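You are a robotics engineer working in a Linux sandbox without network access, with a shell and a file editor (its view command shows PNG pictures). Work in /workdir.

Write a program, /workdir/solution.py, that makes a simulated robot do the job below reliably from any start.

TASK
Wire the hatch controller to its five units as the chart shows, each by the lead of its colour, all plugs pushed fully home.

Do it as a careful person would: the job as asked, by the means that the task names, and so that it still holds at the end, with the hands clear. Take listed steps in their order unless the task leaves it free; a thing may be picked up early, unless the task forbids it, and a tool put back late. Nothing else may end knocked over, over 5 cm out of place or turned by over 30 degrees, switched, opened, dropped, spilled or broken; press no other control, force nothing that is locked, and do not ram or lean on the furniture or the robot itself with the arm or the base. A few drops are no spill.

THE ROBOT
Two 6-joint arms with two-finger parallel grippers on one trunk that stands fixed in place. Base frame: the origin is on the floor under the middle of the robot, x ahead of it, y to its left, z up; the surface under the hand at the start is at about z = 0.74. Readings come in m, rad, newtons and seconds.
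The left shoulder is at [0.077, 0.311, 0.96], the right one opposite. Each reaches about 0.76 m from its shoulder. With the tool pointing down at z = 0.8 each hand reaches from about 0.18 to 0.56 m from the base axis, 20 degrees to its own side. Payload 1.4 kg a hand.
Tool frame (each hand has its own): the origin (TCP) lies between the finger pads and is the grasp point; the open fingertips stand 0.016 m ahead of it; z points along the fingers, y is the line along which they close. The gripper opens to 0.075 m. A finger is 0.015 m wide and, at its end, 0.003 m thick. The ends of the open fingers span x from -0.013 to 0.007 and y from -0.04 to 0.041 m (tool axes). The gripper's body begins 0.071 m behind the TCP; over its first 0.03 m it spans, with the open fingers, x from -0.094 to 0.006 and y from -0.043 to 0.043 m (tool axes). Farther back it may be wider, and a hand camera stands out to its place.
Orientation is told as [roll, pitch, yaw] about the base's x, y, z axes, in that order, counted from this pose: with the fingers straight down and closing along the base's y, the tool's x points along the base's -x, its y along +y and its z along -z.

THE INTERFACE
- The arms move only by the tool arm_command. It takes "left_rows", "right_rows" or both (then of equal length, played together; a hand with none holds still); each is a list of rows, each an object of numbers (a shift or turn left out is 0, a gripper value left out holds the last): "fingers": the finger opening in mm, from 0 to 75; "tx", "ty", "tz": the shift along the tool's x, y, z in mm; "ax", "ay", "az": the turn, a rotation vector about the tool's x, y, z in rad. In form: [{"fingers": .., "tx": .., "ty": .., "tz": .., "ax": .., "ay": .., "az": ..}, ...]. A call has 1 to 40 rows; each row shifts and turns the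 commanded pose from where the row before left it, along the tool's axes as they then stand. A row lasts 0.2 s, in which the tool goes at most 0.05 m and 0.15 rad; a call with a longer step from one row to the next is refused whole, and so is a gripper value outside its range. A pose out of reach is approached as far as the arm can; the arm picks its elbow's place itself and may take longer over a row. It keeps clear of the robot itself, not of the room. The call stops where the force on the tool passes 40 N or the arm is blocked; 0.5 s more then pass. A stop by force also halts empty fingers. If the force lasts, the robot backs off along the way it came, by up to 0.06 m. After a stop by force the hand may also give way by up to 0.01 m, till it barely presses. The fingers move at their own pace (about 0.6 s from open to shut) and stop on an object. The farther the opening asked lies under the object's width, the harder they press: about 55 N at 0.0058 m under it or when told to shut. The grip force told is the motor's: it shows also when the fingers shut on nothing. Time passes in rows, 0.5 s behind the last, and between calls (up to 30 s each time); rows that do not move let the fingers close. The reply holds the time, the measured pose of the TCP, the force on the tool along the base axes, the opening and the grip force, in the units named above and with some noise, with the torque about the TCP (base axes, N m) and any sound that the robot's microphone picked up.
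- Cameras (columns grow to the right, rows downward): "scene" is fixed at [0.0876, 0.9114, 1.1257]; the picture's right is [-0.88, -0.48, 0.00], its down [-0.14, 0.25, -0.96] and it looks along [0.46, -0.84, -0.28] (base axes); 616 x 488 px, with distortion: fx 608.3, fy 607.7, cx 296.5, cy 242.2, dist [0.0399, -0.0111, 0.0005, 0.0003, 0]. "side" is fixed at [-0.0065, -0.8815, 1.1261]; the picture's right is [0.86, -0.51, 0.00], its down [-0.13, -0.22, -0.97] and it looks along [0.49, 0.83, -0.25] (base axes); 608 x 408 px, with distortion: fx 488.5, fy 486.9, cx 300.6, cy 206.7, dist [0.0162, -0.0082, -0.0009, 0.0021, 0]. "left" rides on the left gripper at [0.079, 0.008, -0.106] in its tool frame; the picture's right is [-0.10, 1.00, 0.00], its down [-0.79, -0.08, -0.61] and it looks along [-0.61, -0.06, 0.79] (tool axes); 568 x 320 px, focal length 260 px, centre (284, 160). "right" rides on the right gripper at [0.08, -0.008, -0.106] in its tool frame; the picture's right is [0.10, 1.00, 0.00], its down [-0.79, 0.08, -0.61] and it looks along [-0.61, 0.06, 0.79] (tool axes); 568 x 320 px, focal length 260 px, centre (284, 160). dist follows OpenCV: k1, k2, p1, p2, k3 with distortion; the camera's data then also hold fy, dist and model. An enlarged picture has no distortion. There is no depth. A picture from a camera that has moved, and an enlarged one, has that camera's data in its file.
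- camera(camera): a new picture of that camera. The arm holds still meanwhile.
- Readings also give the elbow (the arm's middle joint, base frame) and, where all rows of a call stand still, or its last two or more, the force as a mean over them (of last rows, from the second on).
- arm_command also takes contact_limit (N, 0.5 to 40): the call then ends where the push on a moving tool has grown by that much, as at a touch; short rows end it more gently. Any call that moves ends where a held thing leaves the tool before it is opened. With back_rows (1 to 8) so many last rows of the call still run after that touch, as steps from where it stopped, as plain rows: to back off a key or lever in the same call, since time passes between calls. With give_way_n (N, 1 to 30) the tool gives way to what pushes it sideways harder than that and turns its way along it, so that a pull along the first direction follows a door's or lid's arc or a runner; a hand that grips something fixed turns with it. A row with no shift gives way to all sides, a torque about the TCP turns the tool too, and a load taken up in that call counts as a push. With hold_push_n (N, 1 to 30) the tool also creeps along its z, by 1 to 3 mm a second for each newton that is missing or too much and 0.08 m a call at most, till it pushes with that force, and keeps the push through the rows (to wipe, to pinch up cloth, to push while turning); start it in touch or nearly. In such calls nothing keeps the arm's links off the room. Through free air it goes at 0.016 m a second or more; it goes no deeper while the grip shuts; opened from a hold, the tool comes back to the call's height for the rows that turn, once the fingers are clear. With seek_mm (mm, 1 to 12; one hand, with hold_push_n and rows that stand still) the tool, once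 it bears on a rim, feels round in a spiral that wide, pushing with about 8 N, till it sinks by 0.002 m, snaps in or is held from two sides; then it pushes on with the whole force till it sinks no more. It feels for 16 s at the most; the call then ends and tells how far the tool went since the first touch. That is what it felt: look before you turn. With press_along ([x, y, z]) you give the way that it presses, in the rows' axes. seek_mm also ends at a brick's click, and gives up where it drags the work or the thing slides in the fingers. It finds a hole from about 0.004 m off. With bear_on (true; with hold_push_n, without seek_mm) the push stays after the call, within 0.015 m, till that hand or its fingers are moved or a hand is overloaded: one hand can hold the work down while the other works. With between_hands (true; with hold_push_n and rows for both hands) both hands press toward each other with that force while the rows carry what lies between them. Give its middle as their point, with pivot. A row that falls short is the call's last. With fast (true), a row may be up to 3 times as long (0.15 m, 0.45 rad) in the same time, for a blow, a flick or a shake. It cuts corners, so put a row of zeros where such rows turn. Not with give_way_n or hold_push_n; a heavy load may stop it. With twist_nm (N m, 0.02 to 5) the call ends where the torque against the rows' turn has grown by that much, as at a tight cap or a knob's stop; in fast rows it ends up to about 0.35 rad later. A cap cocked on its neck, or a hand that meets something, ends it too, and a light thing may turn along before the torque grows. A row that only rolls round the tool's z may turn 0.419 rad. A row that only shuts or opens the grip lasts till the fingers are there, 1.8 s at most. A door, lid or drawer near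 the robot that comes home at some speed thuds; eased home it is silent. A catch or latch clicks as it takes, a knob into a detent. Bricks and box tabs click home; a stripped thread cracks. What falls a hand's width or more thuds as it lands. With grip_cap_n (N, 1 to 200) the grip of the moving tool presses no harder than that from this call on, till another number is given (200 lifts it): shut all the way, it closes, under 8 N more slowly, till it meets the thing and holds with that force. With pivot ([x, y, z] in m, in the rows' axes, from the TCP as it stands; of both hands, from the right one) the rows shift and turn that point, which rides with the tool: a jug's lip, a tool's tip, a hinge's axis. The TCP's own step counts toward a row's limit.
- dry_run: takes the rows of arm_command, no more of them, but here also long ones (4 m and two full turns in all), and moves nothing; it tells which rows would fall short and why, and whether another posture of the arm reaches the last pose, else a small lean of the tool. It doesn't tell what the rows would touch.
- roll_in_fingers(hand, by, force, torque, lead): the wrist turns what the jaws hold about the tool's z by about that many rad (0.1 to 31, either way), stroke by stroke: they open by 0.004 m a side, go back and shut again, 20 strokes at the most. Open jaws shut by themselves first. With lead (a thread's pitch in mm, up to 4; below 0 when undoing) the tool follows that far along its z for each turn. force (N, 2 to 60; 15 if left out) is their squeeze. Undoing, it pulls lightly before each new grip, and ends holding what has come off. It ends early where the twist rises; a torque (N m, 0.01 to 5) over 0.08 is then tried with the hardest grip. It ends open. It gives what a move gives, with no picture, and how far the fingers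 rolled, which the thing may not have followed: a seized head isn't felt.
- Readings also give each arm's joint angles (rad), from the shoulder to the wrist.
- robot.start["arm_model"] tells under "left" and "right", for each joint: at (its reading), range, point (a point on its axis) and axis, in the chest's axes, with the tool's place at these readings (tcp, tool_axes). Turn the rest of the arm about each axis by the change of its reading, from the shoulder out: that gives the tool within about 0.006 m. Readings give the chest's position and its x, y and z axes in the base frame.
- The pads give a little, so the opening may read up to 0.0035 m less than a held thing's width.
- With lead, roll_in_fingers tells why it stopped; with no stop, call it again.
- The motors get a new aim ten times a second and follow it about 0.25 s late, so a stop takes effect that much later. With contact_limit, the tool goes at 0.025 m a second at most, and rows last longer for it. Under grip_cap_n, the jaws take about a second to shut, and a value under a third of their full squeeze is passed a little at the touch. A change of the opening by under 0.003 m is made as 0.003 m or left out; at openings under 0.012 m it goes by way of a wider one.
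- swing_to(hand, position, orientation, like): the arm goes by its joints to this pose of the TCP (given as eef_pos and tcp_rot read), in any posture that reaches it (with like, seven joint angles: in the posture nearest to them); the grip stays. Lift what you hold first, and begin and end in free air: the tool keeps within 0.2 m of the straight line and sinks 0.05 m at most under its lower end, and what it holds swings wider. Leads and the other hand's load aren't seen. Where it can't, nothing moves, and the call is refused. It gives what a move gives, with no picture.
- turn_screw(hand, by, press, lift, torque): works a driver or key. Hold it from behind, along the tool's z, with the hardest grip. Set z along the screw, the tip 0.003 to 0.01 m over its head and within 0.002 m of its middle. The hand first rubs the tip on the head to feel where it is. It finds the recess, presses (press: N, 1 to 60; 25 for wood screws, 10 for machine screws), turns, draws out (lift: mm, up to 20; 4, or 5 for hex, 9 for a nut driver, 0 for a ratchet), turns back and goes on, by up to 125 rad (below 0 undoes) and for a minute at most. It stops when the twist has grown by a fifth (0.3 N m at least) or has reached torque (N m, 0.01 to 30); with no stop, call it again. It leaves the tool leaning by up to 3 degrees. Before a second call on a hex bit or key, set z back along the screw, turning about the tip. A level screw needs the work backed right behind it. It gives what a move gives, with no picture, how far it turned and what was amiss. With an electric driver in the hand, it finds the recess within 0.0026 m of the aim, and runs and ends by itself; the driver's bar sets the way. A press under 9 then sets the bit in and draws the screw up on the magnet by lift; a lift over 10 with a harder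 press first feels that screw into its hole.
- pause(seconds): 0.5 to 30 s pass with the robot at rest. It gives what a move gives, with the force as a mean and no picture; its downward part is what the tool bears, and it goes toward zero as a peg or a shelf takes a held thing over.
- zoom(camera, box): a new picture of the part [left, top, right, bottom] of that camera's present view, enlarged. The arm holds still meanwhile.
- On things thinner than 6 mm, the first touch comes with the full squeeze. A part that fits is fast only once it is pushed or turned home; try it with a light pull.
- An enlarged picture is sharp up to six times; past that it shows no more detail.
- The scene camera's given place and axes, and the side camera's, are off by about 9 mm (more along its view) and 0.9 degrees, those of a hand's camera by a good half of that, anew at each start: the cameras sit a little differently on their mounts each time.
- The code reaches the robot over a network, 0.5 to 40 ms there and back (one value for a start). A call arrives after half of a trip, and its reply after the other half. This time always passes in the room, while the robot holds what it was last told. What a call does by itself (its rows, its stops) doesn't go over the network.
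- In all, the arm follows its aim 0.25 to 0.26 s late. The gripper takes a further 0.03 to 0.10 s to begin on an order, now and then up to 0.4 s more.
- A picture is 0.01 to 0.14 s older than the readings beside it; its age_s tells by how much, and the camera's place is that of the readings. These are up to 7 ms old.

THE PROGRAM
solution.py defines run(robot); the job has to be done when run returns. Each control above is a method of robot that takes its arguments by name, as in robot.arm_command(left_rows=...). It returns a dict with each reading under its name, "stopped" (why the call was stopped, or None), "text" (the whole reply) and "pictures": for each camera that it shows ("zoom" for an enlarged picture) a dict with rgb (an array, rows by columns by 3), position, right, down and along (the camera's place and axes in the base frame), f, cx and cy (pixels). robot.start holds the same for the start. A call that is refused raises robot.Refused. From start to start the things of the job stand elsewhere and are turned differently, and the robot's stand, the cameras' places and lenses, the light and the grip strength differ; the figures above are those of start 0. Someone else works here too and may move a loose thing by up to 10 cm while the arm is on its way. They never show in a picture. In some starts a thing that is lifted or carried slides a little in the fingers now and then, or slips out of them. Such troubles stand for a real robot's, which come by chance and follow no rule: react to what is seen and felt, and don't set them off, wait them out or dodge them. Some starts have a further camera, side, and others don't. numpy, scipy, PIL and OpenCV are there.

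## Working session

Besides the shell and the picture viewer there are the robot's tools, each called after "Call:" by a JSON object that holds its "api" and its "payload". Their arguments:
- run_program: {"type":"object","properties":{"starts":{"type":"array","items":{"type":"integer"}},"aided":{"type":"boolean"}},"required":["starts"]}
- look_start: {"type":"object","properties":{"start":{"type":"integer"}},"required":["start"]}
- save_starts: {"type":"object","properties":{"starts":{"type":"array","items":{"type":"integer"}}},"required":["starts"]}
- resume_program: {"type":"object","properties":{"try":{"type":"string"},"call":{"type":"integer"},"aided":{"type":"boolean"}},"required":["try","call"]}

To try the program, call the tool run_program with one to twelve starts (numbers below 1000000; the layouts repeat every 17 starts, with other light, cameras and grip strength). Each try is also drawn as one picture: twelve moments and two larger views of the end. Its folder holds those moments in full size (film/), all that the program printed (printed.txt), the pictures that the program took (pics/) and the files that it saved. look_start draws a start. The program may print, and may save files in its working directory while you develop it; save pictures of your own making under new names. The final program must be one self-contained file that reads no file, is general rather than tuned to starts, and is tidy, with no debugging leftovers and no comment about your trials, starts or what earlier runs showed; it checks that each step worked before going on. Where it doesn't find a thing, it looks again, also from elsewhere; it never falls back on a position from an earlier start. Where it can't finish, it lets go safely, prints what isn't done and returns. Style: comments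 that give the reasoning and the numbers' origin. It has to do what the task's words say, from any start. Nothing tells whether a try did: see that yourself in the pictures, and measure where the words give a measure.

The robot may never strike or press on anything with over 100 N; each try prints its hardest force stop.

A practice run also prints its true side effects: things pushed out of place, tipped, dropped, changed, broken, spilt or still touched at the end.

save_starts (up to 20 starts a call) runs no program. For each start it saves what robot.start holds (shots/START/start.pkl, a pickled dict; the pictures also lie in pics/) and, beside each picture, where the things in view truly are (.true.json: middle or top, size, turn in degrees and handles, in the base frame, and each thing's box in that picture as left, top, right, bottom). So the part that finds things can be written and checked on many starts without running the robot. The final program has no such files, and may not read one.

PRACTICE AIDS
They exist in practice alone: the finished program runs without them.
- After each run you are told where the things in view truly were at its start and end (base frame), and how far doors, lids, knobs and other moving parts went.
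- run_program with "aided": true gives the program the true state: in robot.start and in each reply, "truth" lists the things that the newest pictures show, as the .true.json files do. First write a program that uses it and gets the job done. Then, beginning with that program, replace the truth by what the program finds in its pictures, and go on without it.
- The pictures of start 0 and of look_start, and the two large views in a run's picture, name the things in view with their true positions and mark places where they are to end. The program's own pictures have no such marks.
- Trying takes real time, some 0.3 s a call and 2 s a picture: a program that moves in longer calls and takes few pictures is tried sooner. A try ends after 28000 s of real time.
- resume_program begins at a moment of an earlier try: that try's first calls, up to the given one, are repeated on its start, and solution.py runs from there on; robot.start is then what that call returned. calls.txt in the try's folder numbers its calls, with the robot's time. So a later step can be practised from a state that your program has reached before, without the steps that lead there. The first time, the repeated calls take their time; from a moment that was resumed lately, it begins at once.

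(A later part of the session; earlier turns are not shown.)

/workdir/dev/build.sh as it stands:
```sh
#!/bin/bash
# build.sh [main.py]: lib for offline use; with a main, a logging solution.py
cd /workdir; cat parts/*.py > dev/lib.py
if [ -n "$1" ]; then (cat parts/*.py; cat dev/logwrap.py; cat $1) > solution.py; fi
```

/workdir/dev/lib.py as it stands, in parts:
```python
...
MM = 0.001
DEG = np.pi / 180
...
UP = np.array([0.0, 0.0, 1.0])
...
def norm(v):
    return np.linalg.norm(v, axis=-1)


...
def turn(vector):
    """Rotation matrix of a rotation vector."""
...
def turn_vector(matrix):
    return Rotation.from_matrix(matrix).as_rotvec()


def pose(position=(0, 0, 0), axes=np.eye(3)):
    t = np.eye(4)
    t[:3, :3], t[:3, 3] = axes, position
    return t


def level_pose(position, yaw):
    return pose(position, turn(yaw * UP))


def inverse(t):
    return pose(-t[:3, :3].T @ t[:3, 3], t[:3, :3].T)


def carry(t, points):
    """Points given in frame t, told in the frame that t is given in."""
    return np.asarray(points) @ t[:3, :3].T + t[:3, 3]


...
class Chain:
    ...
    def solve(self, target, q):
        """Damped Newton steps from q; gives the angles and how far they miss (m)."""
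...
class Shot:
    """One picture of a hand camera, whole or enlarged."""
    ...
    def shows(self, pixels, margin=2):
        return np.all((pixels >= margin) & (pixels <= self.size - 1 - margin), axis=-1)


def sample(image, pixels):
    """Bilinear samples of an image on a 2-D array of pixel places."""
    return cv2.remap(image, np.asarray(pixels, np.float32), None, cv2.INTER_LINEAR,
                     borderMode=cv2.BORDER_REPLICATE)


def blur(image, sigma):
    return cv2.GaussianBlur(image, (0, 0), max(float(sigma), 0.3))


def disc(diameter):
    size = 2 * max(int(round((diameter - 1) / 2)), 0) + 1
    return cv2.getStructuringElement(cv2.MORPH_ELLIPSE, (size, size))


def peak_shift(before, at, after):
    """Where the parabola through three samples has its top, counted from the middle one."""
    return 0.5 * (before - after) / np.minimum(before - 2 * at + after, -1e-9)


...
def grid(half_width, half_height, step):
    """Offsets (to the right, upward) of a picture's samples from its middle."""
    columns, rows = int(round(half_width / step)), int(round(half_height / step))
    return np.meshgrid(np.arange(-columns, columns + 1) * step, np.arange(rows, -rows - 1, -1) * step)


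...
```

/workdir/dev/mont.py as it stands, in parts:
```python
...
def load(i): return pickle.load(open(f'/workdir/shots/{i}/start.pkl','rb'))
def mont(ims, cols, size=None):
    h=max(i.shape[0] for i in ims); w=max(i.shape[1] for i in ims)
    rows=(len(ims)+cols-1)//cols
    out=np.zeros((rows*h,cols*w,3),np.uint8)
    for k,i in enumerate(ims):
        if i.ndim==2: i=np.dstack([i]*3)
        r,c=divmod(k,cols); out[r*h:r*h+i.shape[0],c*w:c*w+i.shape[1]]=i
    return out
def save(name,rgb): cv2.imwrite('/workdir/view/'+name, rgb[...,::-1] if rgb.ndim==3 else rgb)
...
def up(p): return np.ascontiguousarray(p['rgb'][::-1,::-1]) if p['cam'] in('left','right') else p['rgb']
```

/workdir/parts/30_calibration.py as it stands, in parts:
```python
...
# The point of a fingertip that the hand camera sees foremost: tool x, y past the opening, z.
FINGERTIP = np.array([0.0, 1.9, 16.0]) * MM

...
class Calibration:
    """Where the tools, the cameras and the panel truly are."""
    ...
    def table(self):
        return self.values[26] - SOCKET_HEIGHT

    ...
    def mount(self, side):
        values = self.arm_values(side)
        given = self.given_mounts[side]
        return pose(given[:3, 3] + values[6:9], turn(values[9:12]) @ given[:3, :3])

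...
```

```bash
cd /workdir; sed -i 's/FINGERTIP = np.array(\[0.0, 1.9, 16.0\])/FINGERTIP = np.array([5.5, 2.3, 17.0])/' parts/30_calibration.py
cat >> parts/35_fingers.py <<'E'


# Sections of a finger, in mm: tool z, least and greatest x, thickness. From the brief and close-ups.
FINGER = np.array([(17.5, 1, 6.5, 3.5), (0, -9, 7.5, 8.5), (-35, -30, 7.5, 32), (-71, -94, 7.5, 45)])


def finger_corners(way, opening, first):
    """Corners (tool frame) of the piece of a finger between two of its sections."""
    return np.array([(x * MM, way * (opening / 2 + y * MM), z * MM)
                     for z, back, front, thick in FINGER[first:first + 2]
                     for x in (back, front) for y in (0, thick)])


def fill_outline(image, pixels, value=1):
    hull = cv2.convexHull(np.round(np.clip(pixels, -1e4, 1e4) * 16).astype(np.int32))
    cv2.fillConvexPoly(image, hull, value, shift=4)


def gripper_mask(shot, mount, opening):
    """The pixels that the hand's own gripper hides."""
    mask, to_camera = np.zeros(shot.grey.shape, np.uint8), inverse(mount)
    body = np.array([(x, y, z) for x in (-94, 8) for y in (-75, 75) for z in (-55, -75)]) * MM
    pieces = [finger_corners(way, opening, i) for way in (-1, 1) for i in range(len(FINGER) - 1)]
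    for corners in pieces + [body]:
        fill_outline(mask, shot.pixels(carry(to_camera, corners)))
    return cv2.dilate(mask, disc(shot.f * 0.008))
E
cat > parts/40_plugs.py <<'E'


# ---------------------------------------------------------------- plugs
# A plug's frame: the origin in the middle of the grip's front face, x along the nose, z up.

class Plug:
    """The shape of a lead's two plugs: nose, grip and the boot behind it. Sizes are given in mm."""

    def __init__(self, colour, section, nose, grip=28.0, edge=1.2, boot=(10.0, 7.5, 5.5)):
        self.colour, self.round = colour, len(section) == 1
        self.width, self.height = section[0] * MM, section[-1] * MM
        self.nose, self.grip, self.boot = nose * MM, grip * MM, boot[0] * MM
        angles = (np.arange(32) + 0.5) * 2 * np.pi / 32
        circle = np.c_[np.cos(angles), np.sin(angles)]
        rings = []
        for bend in np.linspace(0, np.pi / 2, 4):
            across, back = edge * np.cos(bend), edge * (1 - np.sin(bend))
            if self.round:   # a sharp front edge and a rounded rear one
                ring = circle * (section[0] / 2 - edge + across)
                rings += [(0, ring), (back - grip, ring)]
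            else:
                ring = np.sign(circle) * (np.array(section) / 2 - edge) + circle * across
                rings += [(-back, ring), (back - grip, ring)]
        cone = [(-grip, circle * boot[1] / 2), (-grip - boot[0], circle * boot[2] / 2)]
        self.parts = [np.vstack([np.c_[np.full(32, x), ring] for x, ring in part]) * MM
                      for part in (rings, cone)]


PLUGS = {p.colour: p for p in (Plug("white", (13,), 10), Plug("red", (13,), 10), Plug("green", (12,), 14),
                               Plug("blue", (17, 10), 9), Plug("yellow", (17, 14), 13))}


def tint(rgb, colour):
    """How much of a lead's colour pixels hold. It is 0 for grey, except for the white lead."""
    r, g, b = np.moveaxis(rgb, -1, 0)
    if colour == "red":
        return r - 1.35 * g + 0.35 * b - np.maximum(b - g, 0)
    if colour == "green":
        return g - np.maximum(r, b)
    if colour == "blue":
        return b - np.maximum(r, g)
    if colour == "yellow":
        return np.minimum(r, g) - b
    return np.minimum(np.minimum(r, g), b)


def is_colour(rgb, colour, table_grey):
    """Which pixels belong to a lead. Only its brightness tells the white one from the table."""
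    if colour == "white":
        return tint(rgb, colour) > 1.3 * table_grey
    return tint(rgb, colour) > 0.25 * (rgb.max(axis=-1) + 15)   # 15 keeps the grain of dark parts out


class View:
    """A shot with its camera's pose, freed of its colour cast, and what is hidden in it."""

    def __init__(self, shot, camera, hidden):
        self.shot, self.camera, self.hidden = shot, camera, hidden
        cast = np.median((shot.rgb / (shot.grey[..., None] + 1e-3))[::4, ::4][hidden[::4, ::4] == 0], axis=0)
        self.rgb = blur((shot.rgb / np.clip(cast, 0.85, 1.15)).astype(np.float32), 0.7)

    def pixels(self, points):
        return self.shot.pixels(carry(inverse(self.camera), points))

    def scale(self, point):
        """Pixels per mm at a point."""
        return self.shot.f * MM / max(carry(inverse(self.camera), point)[2], 0.03)

    def clear(self, pixels):
        columns, rows = np.moveaxis(np.clip(np.round(pixels), 0, self.shot.size - 1).astype(int), -1, 0)
        return self.shot.shows(pixels) & (self.hidden[rows, columns] == 0)


def outline(plug, place, view):
    """Points (plug frame) about 1 mm apart on the plug's outline, with outward normals in the picture."""
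    scale = view.scale(place[:3, 3])
    projected = [view.pixels(carry(place, part)).astype(np.float32) for part in plug.parts]
    hulls = [cv2.convexHull(p, returnPoints=False).ravel() for p in projected]
    points, normals = [], []
    for i, part in enumerate(plug.parts):
        loop = np.r_[hulls[i], hulls[i][0]]
        sides = np.diff(projected[i][loop], axis=0)
        run = np.r_[0, np.cumsum(norm(sides) + 1e-9)]
        at = np.arange(0, run[-1], 0.7 * scale)
        on = np.column_stack([np.interp(at, run, part[loop, k]) for k in range(3)])
        along = sides[np.searchsorted(run, at, side="right") - 1]
        other = projected[1 - i][hulls[1 - i]]
        keep = np.array([cv2.pointPolygonTest(other, (float(u), float(v)), True) < -0.5 * scale
                         for u, v in view.pixels(carry(place, on))])
        keep &= on[:, 0] > -plug.grip - plug.boot + 0.3 * MM   # the cable goes on from the boot's end
        points.append(on[keep])
        normals.append((along[:, ::-1] * (1, -1) / (norm(along)[:, None] + 1e-9))[keep])
    return np.vstack(points), np.vstack(normals)


def find_edges(plug, place, view, reach):
    """Where the plug's colour ends, within reach mm of its expected outline.

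    Gives outline points, their normals, the pixels found, and how many points were in view.
    """
    scale = view.scale(place[:3, 3])
    points, normals = outline(plug, place, view)
    pixels = view.pixels(carry(place, points))
    shown = view.clear(pixels) & view.clear(pixels + 2 * normals)
    points, normals, pixels = points[shown], normals[shown], pixels[shown]
    if not len(points):
        return points, normals, pixels, 0
    around = pixels.mean(axis=0) + np.stack(grid(35 * scale, 35 * scale, 2 * scale), axis=-1)
    table_grey = np.median(sample(view.shot.grey, around)[view.clear(around)])
    half = int(reach * scale) + 4
    steps = np.arange(-half, half + 1.0)
    lines = pixels[:, None] + steps[:, None] * normals[:, None]
    colours = sample(view.rgb, lines)
    inside = is_colour(colours, plug.colour, table_grey)
    outside = ~inside & view.clear(lines)
    fall = -np.gradient(tint(colours, plug.colour), axis=1)
    if plug.colour == "white":   # its shaded side fades out well inside the true edge
        inside = cv2.dilate(inside.astype(np.uint8), np.ones((1, 2 * int(0.8 * scale) + 1))) > 0
    border = np.zeros_like(inside)
    border[:, 3:-3] = inside[:, 1:-5] & outside[:, 6:]
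    merit = fall * border / (1 + (steps / half) ** 2)
    rows, best = np.arange(len(points)), np.clip(merit.argmax(axis=1), 1, 2 * half - 1)
    shift = peak_shift(fall[rows, best - 1], fall[rows, best], fall[rows, best + 1])
    found = merit[rows, best] > 1.0
    edges = pixels + (steps[best] + np.clip(shift, -1, 1))[:, None] * normals
    return points[found], normals[found], edges[found], len(points)


def fit_plug(plug, guess, views, doubt, reaches=(3, 2, 1, 0.6)):
    """Fit the plug's outline to its edges in the views.

    doubt holds the guess's standard deviations along and about the plug's own axes.
    Gives the pose, the share of the outline in view that agrees with it, and that part's count.
    """
    place, agree, shown = guess, 0, 0
    for reach in reaches:
        edges = [(view, *find_edges(plug, place, view, reach)) for view in views]
        shown = sum(e[4] for e in edges)
        for _ in range(3):
            off = inverse(guess) @ place
            normal = np.diag(np.asarray(doubt) ** -2.0)
            slope, agree = normal @ np.r_[off[:3, 3], turn_vector(off[:3, :3])], 0
            for view, points, normals, found, _ in edges:
                if not len(points):
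                    continue
                scale, relative = view.scale(place[:3, 3]), inverse(view.camera) @ place
                seen = carry(relative, points)
                miss = np.sum((view.shot.pixels(seen) - found) * normals, axis=1)
                by_seen = np.c_[normals, -np.sum(normals * seen[:, :2], axis=1) / seen[:, 2]]
                by_point = by_seen * view.shot.f / seen[:, 2:] @ relative[:3, :3]
                jac = np.c_[by_point, np.cross(points, by_point)]
                sigma = np.hypot(0.6, 0.12 * scale)
                weight = sigma ** -2 / (1 + (miss / max(sigma, 0.25 * reach * scale)) ** 2) ** 2
                normal += jac.T @ (jac * weight[:, None])
                slope += jac.T @ (miss * weight)
                agree += int(np.sum(np.abs(miss) < 2 * sigma))
            step = -np.linalg.solve(normal, slope)
            place = place @ pose(step[:3], turn(step[3:]))
    return place, agree / max(shown, 1), agree
E
dev/build.sh; cat > dev/t_shape.py <<'E'
import sys; sys.path.insert(0,'/workdir/dev')
from t_cal import *
from scipy.optimize import least_squares
def draw(view,plug,T,im=None,flip=True):
    im=(view.shot.rgb*1.3).clip(0,255).astype(np.uint8) if im is None else im
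    cs,_=cv2.findContours(view.hidden,cv2.RETR_LIST,cv2.CHAIN_APPROX_SIMPLE); cv2.drawContours(im,cs,-1,(150,0,150),1)
    p,n,e,_=find_edges(plug,T,view,0.6)
    for u in view.pixels(carry(T,outline(plug,T,view)[0])): cv2.circle(im,tuple(int(a) for a in np.round(u*16)),12,(0,255,255),-1,shift=4)
    for u in e: cv2.circle(im,tuple(int(a) for a in np.round(u*16)),12,(255,0,255),-1,shift=4)
    u=view.pixels(carry(T,[plug.nose,0,0])); cv2.circle(im,tuple(int(a) for a in u),2,(255,255,0),-1)
    return im[::-1,::-1] if flip else im
if __name__=='__main__':
  D={}; ims=[]
  for n in [3,8,10,11]:
    s,l=run(5,n); ex=pickle.load(open(f'runs/005_start{n}/extra.pkl','rb')); cal=Calibration(s); cal.values=ex[-1]
    for e in ex:
        if isinstance(e,tuple):
            i,(_,c,p,y),cam,table=e; sh=Shot(l[i][2]['pictures']['zoom']); side=l[i][1]['camera']; pl=PLUGS[c]
            v=View(sh,cam,gripper_mask(sh,cal.mount(side),0.05))
            T0=level_pose([p[0],p[1],table+pl.height/2],y)@pose([(pl.nose+pl.grip+pl.boot)/2-pl.nose,0,0])
            T,sup,cnt=fit_plug(pl,T0,[v],[.02,.02,.002,.01,.01,.2],(8,6,4,3,2,1,0.6)); d=inverse(T0)@T
            print(n,c,d[:3,3]*1e3,turn_vector(d[:3,:3])/DEG,round(sup,2),cnt)
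            if sup>0.3: D.setdefault(c,[]).append([v,T])
  for c,L in D.items():
    pl=PLUGS[c]; x=np.array([28,1.2,10,7.5,5.5,pl.height/MM])
    mk=lambda x:Plug(c,(pl.width/MM,) if pl.round else (pl.width/MM,x[5]),pl.nose/MM,x[0],x[1],x[2:5])
    for it in range(4):
        E=[find_edges(mk(x),T,v,[2,1,.6,.6][it]) for v,T in L]
        def res(z):
            p=mk(z[:6]); o=[0.05*(z[:6]-x)]
            for j,((v,T),(pts,nr,ed,_)) in enumerate(zip(L,E)):
                a=z[6+4*j:][:4]; T=T@pose(a[:3]*MM,turn(UP*a[3]*DEG)); sc=v.scale(T[:3,3]); isb=pts[:,0]<-x[0]*MM-1e-5
                h=[(v.pixels(carry(T,q))@nr.T).max(0) for q in p.parts]; o.append((np.where(isb,h[1],h[0])-(ed*nr).sum(1))/sc)
            return np.concatenate(o)
        f=least_squares(res,np.r_[x,np.zeros(4*len(L))],loss='cauchy',f_scale=0.15,diff_step=None); x=f.x[:6]
        for j,e in enumerate(L): a=f.x[6+4*j:][:4]; e[1]=e[1]@pose(a[:3]*MM,turn(UP*a[3]*DEG))
    print(c,x,'mad',np.median(abs(f.fun)).round(3)); ims+=[draw(v,mk(x),T) for v,T in L[1:2]]
  save('a.png',mont(ims,3))
E
python3 dev/t_shape.py
```

```text
3 yellow [-11.75  -1.37  -5.29] [ 0.21 -0.38 -0.32] 0.77 84
3 yellow [-11.63  -0.84  -5.52] [-0.18 -0.26  0.17] 0.78 92
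3 white [10.78  7.39 -3.41] [ 0.04 -0.18 -0.5 ] 0.66 81
3 white [-2.73  5.43 -0.18] [-0.    0.02 10.76] 0.14 18
3 blue [10.53  1.68 -2.93] [-0.33  0.59 -0.14] 1.0 130
3 blue [ 9.71 -0.45 -3.48] [ 0.48 -0.1   0.71] 1.0 144
3 red [-5.66 -3.91 -1.15] [ 0.01 -0.11 -0.96] 0.9 85
3 red [-4.56 -5.88 -1.29] [-0.02  0.04 -0.95] 0.94 117
3 green [ 9.47 -4.25 -2.09] [ 0.02  0.14 -0.14] 1.0 117
3 green [10.18 -1.12 -1.11] [ 0.03 -0.15 -0.31] 1.0 123
8 yellow [ 4.56 10.62 -0.31] [0.07 0.01 7.79] 0.08 9
8 yellow [-18.97   6.72  -3.09] [-0.   -0.47 -2.39] 0.81 87
8 white [-16.98 -13.55  -0.11] [  0.01  -0.   -13.2 ] 0.15 18
8 white [ -0.51 -13.64  -0.6 ] [-0.    0.06 -1.56] 0.5 64
8 blue [-2.55 -7.02 -0.02] [ 0.   -0.   -0.73] 0.1 13
8 blue [ -2.7  -15.97  -2.23] [ 0.75  0.19 -1.17] 1.0 145
8 red [ 2.26 14.45 -1.18] [ 0.   -0.09 15.08] 0.23 24
8 red [-5.6  25.06  0.4 ] [ 0.01 -0.01 27.55] 0.18 17
8 green [0. 0. 0.] [0. 0. 0.] 0.0 0
8 green [0. 0. 0.] [-0. -0. -0.] 0.0 0
10 yellow [ 9.76 -8.41  0.01] [ 0.06 -0.02 -7.35] 0.13 14
10 yellow [  1.89 -15.65  -0.52] [  0.03   0.01 -26.59] 0.11 12
10 white [-8.29 -2.35 -2.39] [ 0.02 -0.07 -1.94] 0.29 36
10 white [-2.54  3.91 -0.57] [-0.01  0.02 16.24] 0.16 21
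10 blue [-6.71  0.28 -0.21] [-0.55  0.38  0.81] 1.0 139
10 blue [-8.72  1.54 -1.74] [0.11 0.09 1.54] 1.0 145
10 red [-3.6  -6.06 -0.58] [ 0.   -0.05  8.8 ] 0.13 12
10 red [  1.55 -12.14  -4.55] [ 0.   -0.23  0.46] 0.87 87
10 green [-4.95  5.63 -2.18] [-0.01  0.06  1.49] 1.0 118
10 green [-5.12  6.98 -2.74] [-0.03  0.27  1.71] 1.0 126
11 yellow [-13.     5.1   -5.34] [ 0.02 -0.33 -1.86] 0.77 87
11 yellow [-12.08   6.48  -4.87] [-0.25 -0.29 -1.35] 0.77 86
11 white [ 3.38 -7.25 -0.41] [-0.   -0.15 -1.63] 0.7 81
11 white [ 2.82 -8.61 -1.23] [-0.01 -0.02 -1.07] 0.51 67
11 blue [ 1.85 -8.7  -1.33] [-0.44  0.66 -1.5 ] 1.0 132
11 blue [ 0.67 -9.1  -2.5 ] [ 0.56  0.07 -0.7 ] 1.0 143
11 red [ 4.33  5.67 -2.98] [ 0.   -0.13 -0.51] 0.6 55
11 red [ 6.34  4.78 -3.19] [-0.01 -0.18 -1.19] 0.91 90
11 green [0. 0. 0.] [0. 0. 0.] 0.0 0
11 green [-1.48 -2.45  0.24] [ 0.1   0.43 -3.84] 0.99 129
yellow [27.97  1.65 10.03  7.54  5.65 14.11] mad 0.021
white [27.87  1.15 10.35  7.8   5.91 13.  ] mad 0.022
blue [28.    1.49  9.64  7.63  5.77 10.11] mad 0.022
red [28.15  1.44 10.01  7.78  5.56 13.  ] mad 0.019
green [28.39  1.63 10.77  7.79  5.43 12.  ] mad 0.026
```

View /workdir/view/a.png

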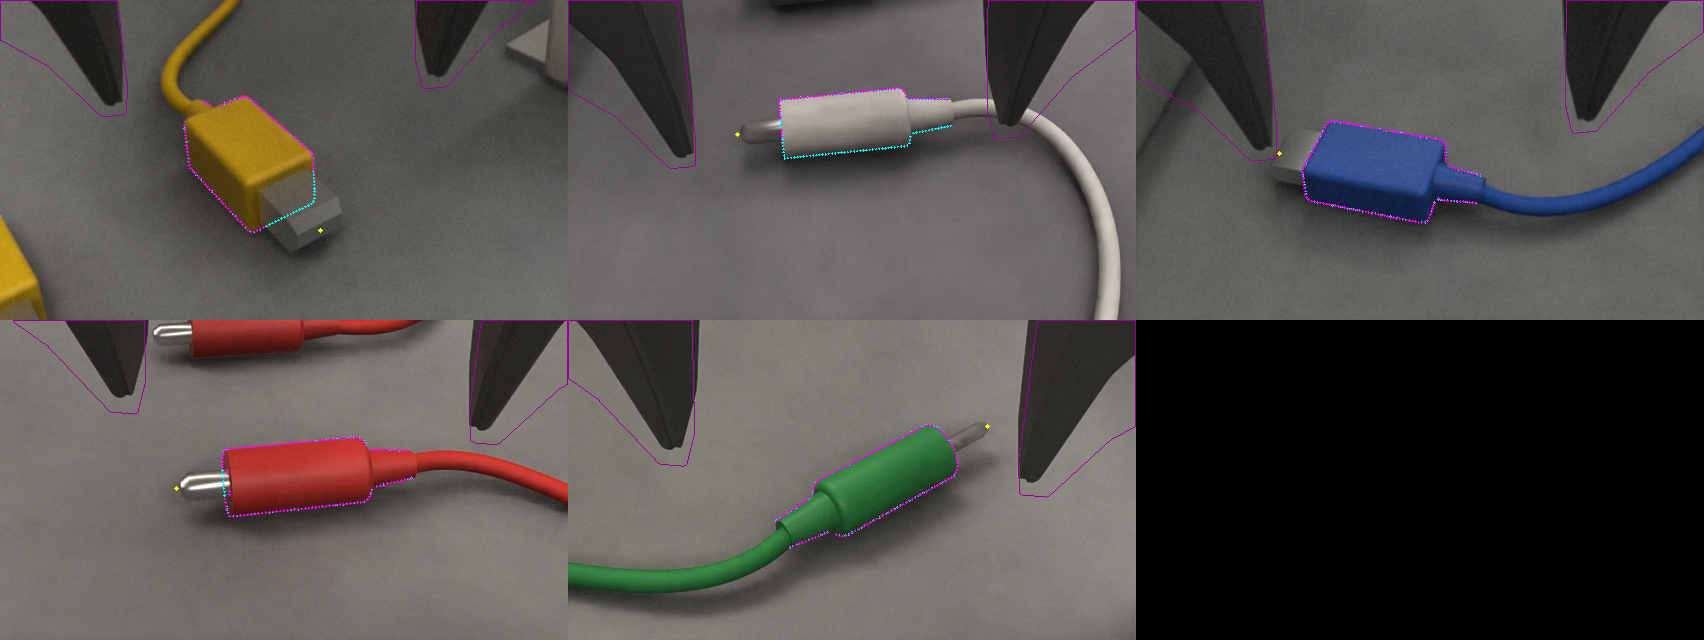

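```bash
cd /workdir && ls parts dev runs && wc -l parts/* dev/*.py
```

```text
dev:
base0.py
build.sh
cals.pkl
kfit.py
kfit0.pkl
kfit12.pkl
kfit13.pkl
kfit16.pkl
kin.py
lib.py
logwrap.py
mont.py
rowtex.py
rowtex2.py
sfm.py
sfm0.pkl
sfm12.pkl
sfm13.pkl
sfm16.pkl
t_cal.py
t_shape.py
tex.npy

parts:
00_head.py
10_geometry.py
20_panel.py
30_calibration.py
35_fingers.py
40_plugs.py
50_arm.py

runs:
002_start0
003_start0
003_start12
003_start15
003_start2
003_start5
003_start8
004_start0
004_start12
004_start13
004_start16
005_start10
005_start11
005_start3
005_start8
    9 parts/00_head.py
  159 parts/10_geometry.py
  144 parts/20_panel.py
  167 parts/30_calibration.py
   49 parts/35_fingers.py
  159 parts/40_plugs.py
   63 parts/50_arm.py
   43 dev/base0.py
   35 dev/kfit.py
   39 dev/kin.py
  750 dev/lib.py
   16 dev/logwrap.py
   34 dev/mont.py
   31 dev/rowtex.py
   30 dev/rowtex2.py
   70 dev/sfm.py
   26 dev/t_cal.py
   38 dev/t_shape.py
 1862 total
```

```bash
cd /workdir && cat parts/00_head.py parts/10_geometry.py parts/20_panel.py
```

```text
"""Wire the hatch controller to its five units."""
import numpy as np
import cv2
from scipy.spatial.transform import Rotation

MM = 0.001
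DEG = np.pi / 180
SIDES = ("left", "right")
UP = np.array([0.0, 0.0, 1.0])


# ---------------------------------------------------------------- geometry
# Poses are 4x4 matrices. Lengths are in metres unless a comment says mm.

FINGERS_DOWN = np.diag([-1.0, 1.0, -1.0])   # tool axes at roll = pitch = yaw = 0


def norm(v):
    return np.linalg.norm(v, axis=-1)


def wrap(angle):
    return (angle + np.pi) % (2 * np.pi) - np.pi


def skew(v):
    """Matrices K with K @ w == cross(v, w), for one vector or many."""
    v = np.asarray(v, float)
    k = np.zeros(v.shape[:-1] + (3, 3))
    k[..., 2, 1], k[..., 0, 2], k[..., 1, 0] = v[..., 0], v[..., 1], v[..., 2]
    return k - np.swapaxes(k, -1, -2)


def turn(vector):
    """Rotation matrix of a rotation vector."""
    angle = float(np.sqrt(np.dot(vector, vector)))
    if angle < 1e-12:
        return np.eye(3)
    k = skew(np.asarray(vector) / angle)
    return np.eye(3) + np.sin(angle) * k + (1 - np.cos(angle)) * k @ k


def turn_vector(matrix):
    return Rotation.from_matrix(matrix).as_rotvec()


def pose(position=(0, 0, 0), axes=np.eye(3)):
    t = np.eye(4)
    t[:3, :3], t[:3, 3] = axes, position
    return t


def level_pose(position, yaw):
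    return pose(position, turn(yaw * UP))


def inverse(t):
    return pose(-t[:3, :3].T @ t[:3, 3], t[:3, :3].T)


def carry(t, points):
    """Points given in frame t, told in the frame that t is given in."""
    return np.asarray(points) @ t[:3, :3].T + t[:3, 3]


def raised(t, height):
    return pose(height * UP) @ t


def heading(t):
    return np.arctan2(t[1, 0], t[0, 0])


class Chain:
    """Kinematics of one arm, from the arm_model of the start readings."""

    JOINTS = [0, 1, 3, 4, 5, 6]   # the third of the seven readings is a locked joint

    def __init__(self, start, side):
        model = start["arm_model"][side]
        chest = pose(start["chest position"], np.transpose(start["chest axes"]))
        self.home = np.array(model["at"])[self.JOINTS]
        self.low, self.high = np.array(model["range"])[self.JOINTS].T
        self.points = carry(chest, model["point"])[self.JOINTS]
        axes = np.array(model["axis"])[self.JOINTS] @ chest[:3, :3].T
        self.axes = axes / norm(axes)[:, None]
        self.skews = skew(self.axes)
        tool_axes = turn(turn_vector(np.transpose(model["tool_axes"])))
        self.tool = chest @ pose(model["tcp"], tool_axes)

    def links(self, q):
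        """Tool pose, and a point on and the direction of each joint axis."""
        by = (q - self.home)[:, None, None]
        turns = np.eye(3) + np.sin(by) * self.skews + (1 - np.cos(by)) * self.skews @ self.skews
        axes, shift = np.eye(3), np.zeros(3)
        points, directions = np.empty((6, 3)), np.empty((6, 3))
        for i in range(6):
            points[i], directions[i] = axes @ self.points[i] + shift, axes @ self.axes[i]
            axes = axes @ turns[i]
            shift = points[i] - axes @ self.points[i]
        return pose(shift, axes) @ self.tool, points, directions

    def forward(self, q):
        return self.links(q)[0]

    def solve(self, target, q):
        """Damped Newton steps from q; gives the angles and how far they miss (m)."""
        lever = 0.3   # weighs a turn as the shift that it gives at a forearm's length
        for _ in range(40):
            tool, points, axes = self.links(q)
            miss = np.r_[target[:3, 3] - tool[:3, 3],
                         lever * turn_vector(target[:3, :3] @ tool[:3, :3].T)]
            if norm(miss) < 1e-5:
                break
            jac = np.vstack([np.cross(axes, tool[:3, 3] - points).T, lever * axes.T])
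            step = np.linalg.solve(jac.T @ jac + 1e-4 * np.eye(6), jac.T @ miss)
            moved = np.clip(q + step * min(1.0, 0.5 / np.abs(step).max()), self.low, self.high)
            if norm(moved - q) < 1e-5:
                break
            q = moved
        return q, float(norm(miss))


class Shot:
    """One picture of a hand camera, whole or enlarged."""

    def __init__(self, picture):
        self.rgb = np.asarray(picture["rgb"])
        self.grey = self.rgb.astype(np.float32).mean(axis=2)
        self.f = float(picture["f"])
        # cx, cy count from the picture's corner, array indices from the first pixel's middle.
        self.centre = np.array([picture["cx"], picture["cy"]], float) - 0.5
        self.size = np.array(self.rgb.shape[1::-1])

    def pixels(self, seen):
        """Pixels of points given in the camera's frame."""
        return self.centre + self.f * seen[..., :2] / np.maximum(seen[..., 2:], 1e-3)

    def slopes(self, pixels):
        return (np.asarray(pixels) - self.centre) / self.f

    def rays(self, pixels):
        slopes = self.slopes(pixels)
        rays = np.concatenate([slopes, np.ones_like(slopes[..., :1])], axis=-1)
        return rays / norm(rays)[..., None]

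    def shows(self, pixels, margin=2):
        return np.all((pixels >= margin) & (pixels <= self.size - 1 - margin), axis=-1)


def sample(image, pixels):
    """Bilinear samples of an image on a 2-D array of pixel places."""
    return cv2.remap(image, np.asarray(pixels, np.float32), None, cv2.INTER_LINEAR,
                     borderMode=cv2.BORDER_REPLICATE)


def blur(image, sigma):
    return cv2.GaussianBlur(image, (0, 0), max(float(sigma), 0.3))


def disc(diameter):
    size = 2 * max(int(round((diameter - 1) / 2)), 0) + 1
    return cv2.getStructuringElement(cv2.MORPH_ELLIPSE, (size, size))


def peak_shift(before, at, after):
    """Where the parabola through three samples has its top, counted from the middle one."""
    return 0.5 * (before - after) / np.minimum(before - 2 * at + after, -1e-9)


# ---------------------------------------------------------------- the row of boxes
# The six boxes are bolted down with their fronts in one plane, the "panel". Its frame has the
# origin in the mouth of port 3, x into the sockets and z up. Places on the fronts are (u, v) in mm,
# to the right and upward; they are the equipment's dimensions, measured in rectified close-ups.

SOCKET_HEIGHT = 36 * MM   # of all ten sockets, over the table
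SOCKETS = {               # u, and the hole's diameter or its width and height
    "LAMP": (-300, (6.5,)), "SENSOR": (-222, (4.5,)), "MOTOR": (-150, (6.5,)),
    "port 1": (-76, (6.5,)), "port 2": (-38, (4.5,)), "port 3": (0, (6.5,)),
    "port 4": (38, (13.2, 5.7)), "port 5": (76, (13.0, 9.0)),
    "SCREEN": (180, (13.0, 9.0)), "READER": (295, (13.2, 5.7)),
}
DIGITS = {                # the pen strokes, 2 mm wide, of the number 20 mm over each port
    "port 1": [(-2.4, 3.8), (0.3, 4.8), (0.3, -4.6), (-2.5, -4.6), (2.9, -4.6)],
    "port 2": [(-2.8, 3.5), (-1.2, 4.8), (1.1, 4.7), (2.4, 3.4), (2.1, 1.2), (-1.9, -2.5),
               (-3.0, -4.4), (2.6, -4.6)],
    "port 3": [(-2.6, 3.9), (-0.6, 5.1), (1.9, 4.4), (2.4, 2.3), (0.3, 0.3), (2.7, -1.5),
               (2.1, -3.9), (-0.7, -4.7), (-2.8, -3.3)],
    "port 4": [(1.8, -4.5), (1.4, 5.2), (-3.8, -2.0), (3.1, -2.4)],
    "port 5": [(2.0, 4.9), (-2.6, 4.7), (-2.8, 0.6), (1.1, 1.1), (2.8, -0.8), (2.1, -3.8),
               (-0.7, -4.7), (-2.9, -3.5)],
}


def on_front(u, v):
    """Panel coordinates of places (u, v) on the fronts."""
    u, v = np.broadcast_arrays(u, v)
    return np.stack([np.zeros(u.shape), -u * MM, v * MM], axis=-1)


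def box_distance(points, half, radius):
    """Signed distance from a box with rounded edges, in two or three dimensions."""
    d = np.abs(points) - (np.asarray(half) - radius)
    return norm(np.maximum(d, 0)) + np.minimum(d.max(axis=-1), 0) - radius


def draw_front(name, du, v):
    """How the front looks round one socket (0 dark to 1 light), du mm to the right of it."""
    places = np.stack([du, v], axis=-1)
    size = np.array(SOCKETS[name][1])
    dark = norm(places) - size[0] / 2 if len(size) == 1 else box_distance(places, size / 2, 0)
    if name in DIGITS:
        stroke = np.array(DIGITS[name]) + (0, 20)
        for a, b in zip(stroke, stroke[1:]):
            along = np.clip((places - a) @ (b - a) / norm(b - a) ** 2, 0, 1)
            dark = np.minimum(dark, norm(places - a - along[..., None] * (b - a)) - 1)
    elif name != "LAMP":   # the dark units have a light patch and a light label; the lamp is light
        light = np.minimum(box_distance(places - (0, 0.1), (13.07, 10.15), 3.5),
                           box_distance(places - (0, -23.1), (17.12, 7.17), 0))
        dark = np.minimum(dark, -light)
    return np.clip(0.5 + dark / 0.3, 0, 1).astype(np.float32)


def list_marks():
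    """Small windows (socket, du, v, half width, half height) that can each be found alone."""
    marks = []
    for name, (_, size) in SOCKETS.items():
        marks.append((name, 0, 0, size[0] / 2 + 2.5, size[-1] / 2 + 2.5))
        if name in DIGITS:
            marks.append((name, 0, 20, 6, 7.5))
        elif name != "LAMP":
            for way in (-1, 1):
                marks += [(name, 12 * way, 0, 3.5, 12.5), (name, 17.3 * way, -23, 2, 9.5)]
    return marks


MARKS = list_marks()


def grid(half_width, half_height, step):
    """Offsets (to the right, upward) of a picture's samples from its middle."""
    columns, rows = int(round(half_width / step)), int(round(half_height / step))
    return np.meshgrid(np.arange(-columns, columns + 1) * step, np.arange(rows, -rows - 1, -1) * step)


def match_marks(shots, panel, reach, marks=MARKS):
    """Find marks within reach mm of where the panel's pose in the camera's frame puts them.

    Gives {mark: (point on the panel, slopes of the ray to it, their standard deviation)}.
    """
    step, found = 0.25, {}
    for mark in marks:
        name, du, v, half_width, half_height = mark
        u = SOCKETS[name][0] + du
        seen = carry(panel, on_front(u, v))
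        if seen[2] < 0.05 or seen @ panel[:3, 0] < 0.4 * norm(seen):   # behind, or too grazing
            continue
        corners = carry(panel, on_front(u + half_width * np.array([-1, 1, 1, -1]),
                                        v + half_height * np.array([1, 1, -1, -1])))
        showing = [s for s in shots if s.shows(s.pixels(corners)).all()]
        if not showing:
            continue
        shot = max(showing, key=lambda s: s.f)
        pixel = seen[2] / shot.f / MM
        if pixel > 1.6:
            continue
        gu, gv = grid(half_width, half_height, step)
        pattern = blur(draw_front(name, du + gu, v + gv), 0.65 * pixel / step)
        gu, gv = grid(gu.max() + reach, gv.max() + reach, step)
        patch = sample(shot.grey, shot.pixels(carry(panel, on_front(u + gu, v + gv))))
        score = cv2.matchTemplate(blur(patch, 0.6), blur(pattern, 0.6), cv2.TM_CCOEFF_NORMED)
        row, col = np.unravel_index(score.argmax(), score.shape)
        inner = 0 < row < score.shape[0] - 1 and 0 < col < score.shape[1] - 1
        window = patch[row:row + pattern.shape[0], col:col + pattern.shape[1]]
        # A finger, plug or cable over the mark spoils the likeness or the contrast.
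        if not inner or score[row, col] < 0.88 or window.std() < 0.3 * pattern.std() * window.mean():
            continue
        shift_u = (col + peak_shift(*score[row, col - 1:col + 2]) - score.shape[1] // 2) * step
        shift_v = (score.shape[0] // 2 - row - peak_shift(*score[row - 1:row + 2, col])) * step
        ray = carry(panel, on_front(u + shift_u, v + shift_v))
        sigma = np.hypot(0.15 / shot.f, 0.06 * MM / seen[2])   # the picture's and the model's share
        found[mark] = (on_front(u, v), ray[:2] / ray[2], sigma)
    return found


def find_controller(shot, camera):
    """Search a picture for the controller's five holes and numbers.

    The camera's read pose can be 6 degrees off, so the fronts are tried at several rolls as well
    as distances and yaws. Gives the likeness and the panel's pose as this camera pose sees it.
    """
    step = 1.6
    du, v = grid(88, 19.2, step / 4)
    pattern = np.min([draw_front(n, du - SOCKETS[n][0], v + 10) for n in DIGITS], axis=0)
    pattern = blur(1 - pattern, 1.6 * 4 / step)[::4, ::4]
    # Thin dark things against their ground, whatever the light.
    ground = cv2.morphologyEx(shot.grey, cv2.MORPH_CLOSE, disc(shot.f * 0.05))
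    ink = blur(np.clip(1 - shot.grey / (ground + 1), 0, 0.6), shot.f * 0.005)
    u, v = grid(320, 70, step)
    places, best = on_front(u, v), (-1.0, None)
    for distance in np.geomspace(0.17, 0.42, 38):
        for roll in np.arange(-10, 10.1, 2) * DEG:
            for yaw in (-7 * DEG, 0, 7 * DEG):
                origin = (camera[0, 3] + distance, camera[1, 3], TABLE_GUESS + SOCKET_HEIGHT)
                plane = pose(origin, turn(yaw * UP) @ turn((roll, 0, 0)))
                flat = sample(ink, shot.pixels(carry(inverse(camera) @ plane, places)))
                score = cv2.matchTemplate(flat, pattern, cv2.TM_CCOEFF_NORMED)
                row, col = np.unravel_index(score.argmax(), score.shape)
                if score[row, col] > best[0]:
                    middle = row + pattern.shape[0] // 2, col + pattern.shape[1] // 2
                    best = float(score[row, col]), plane @ pose(on_front(u[middle], v[middle] - 10))
    return best
```

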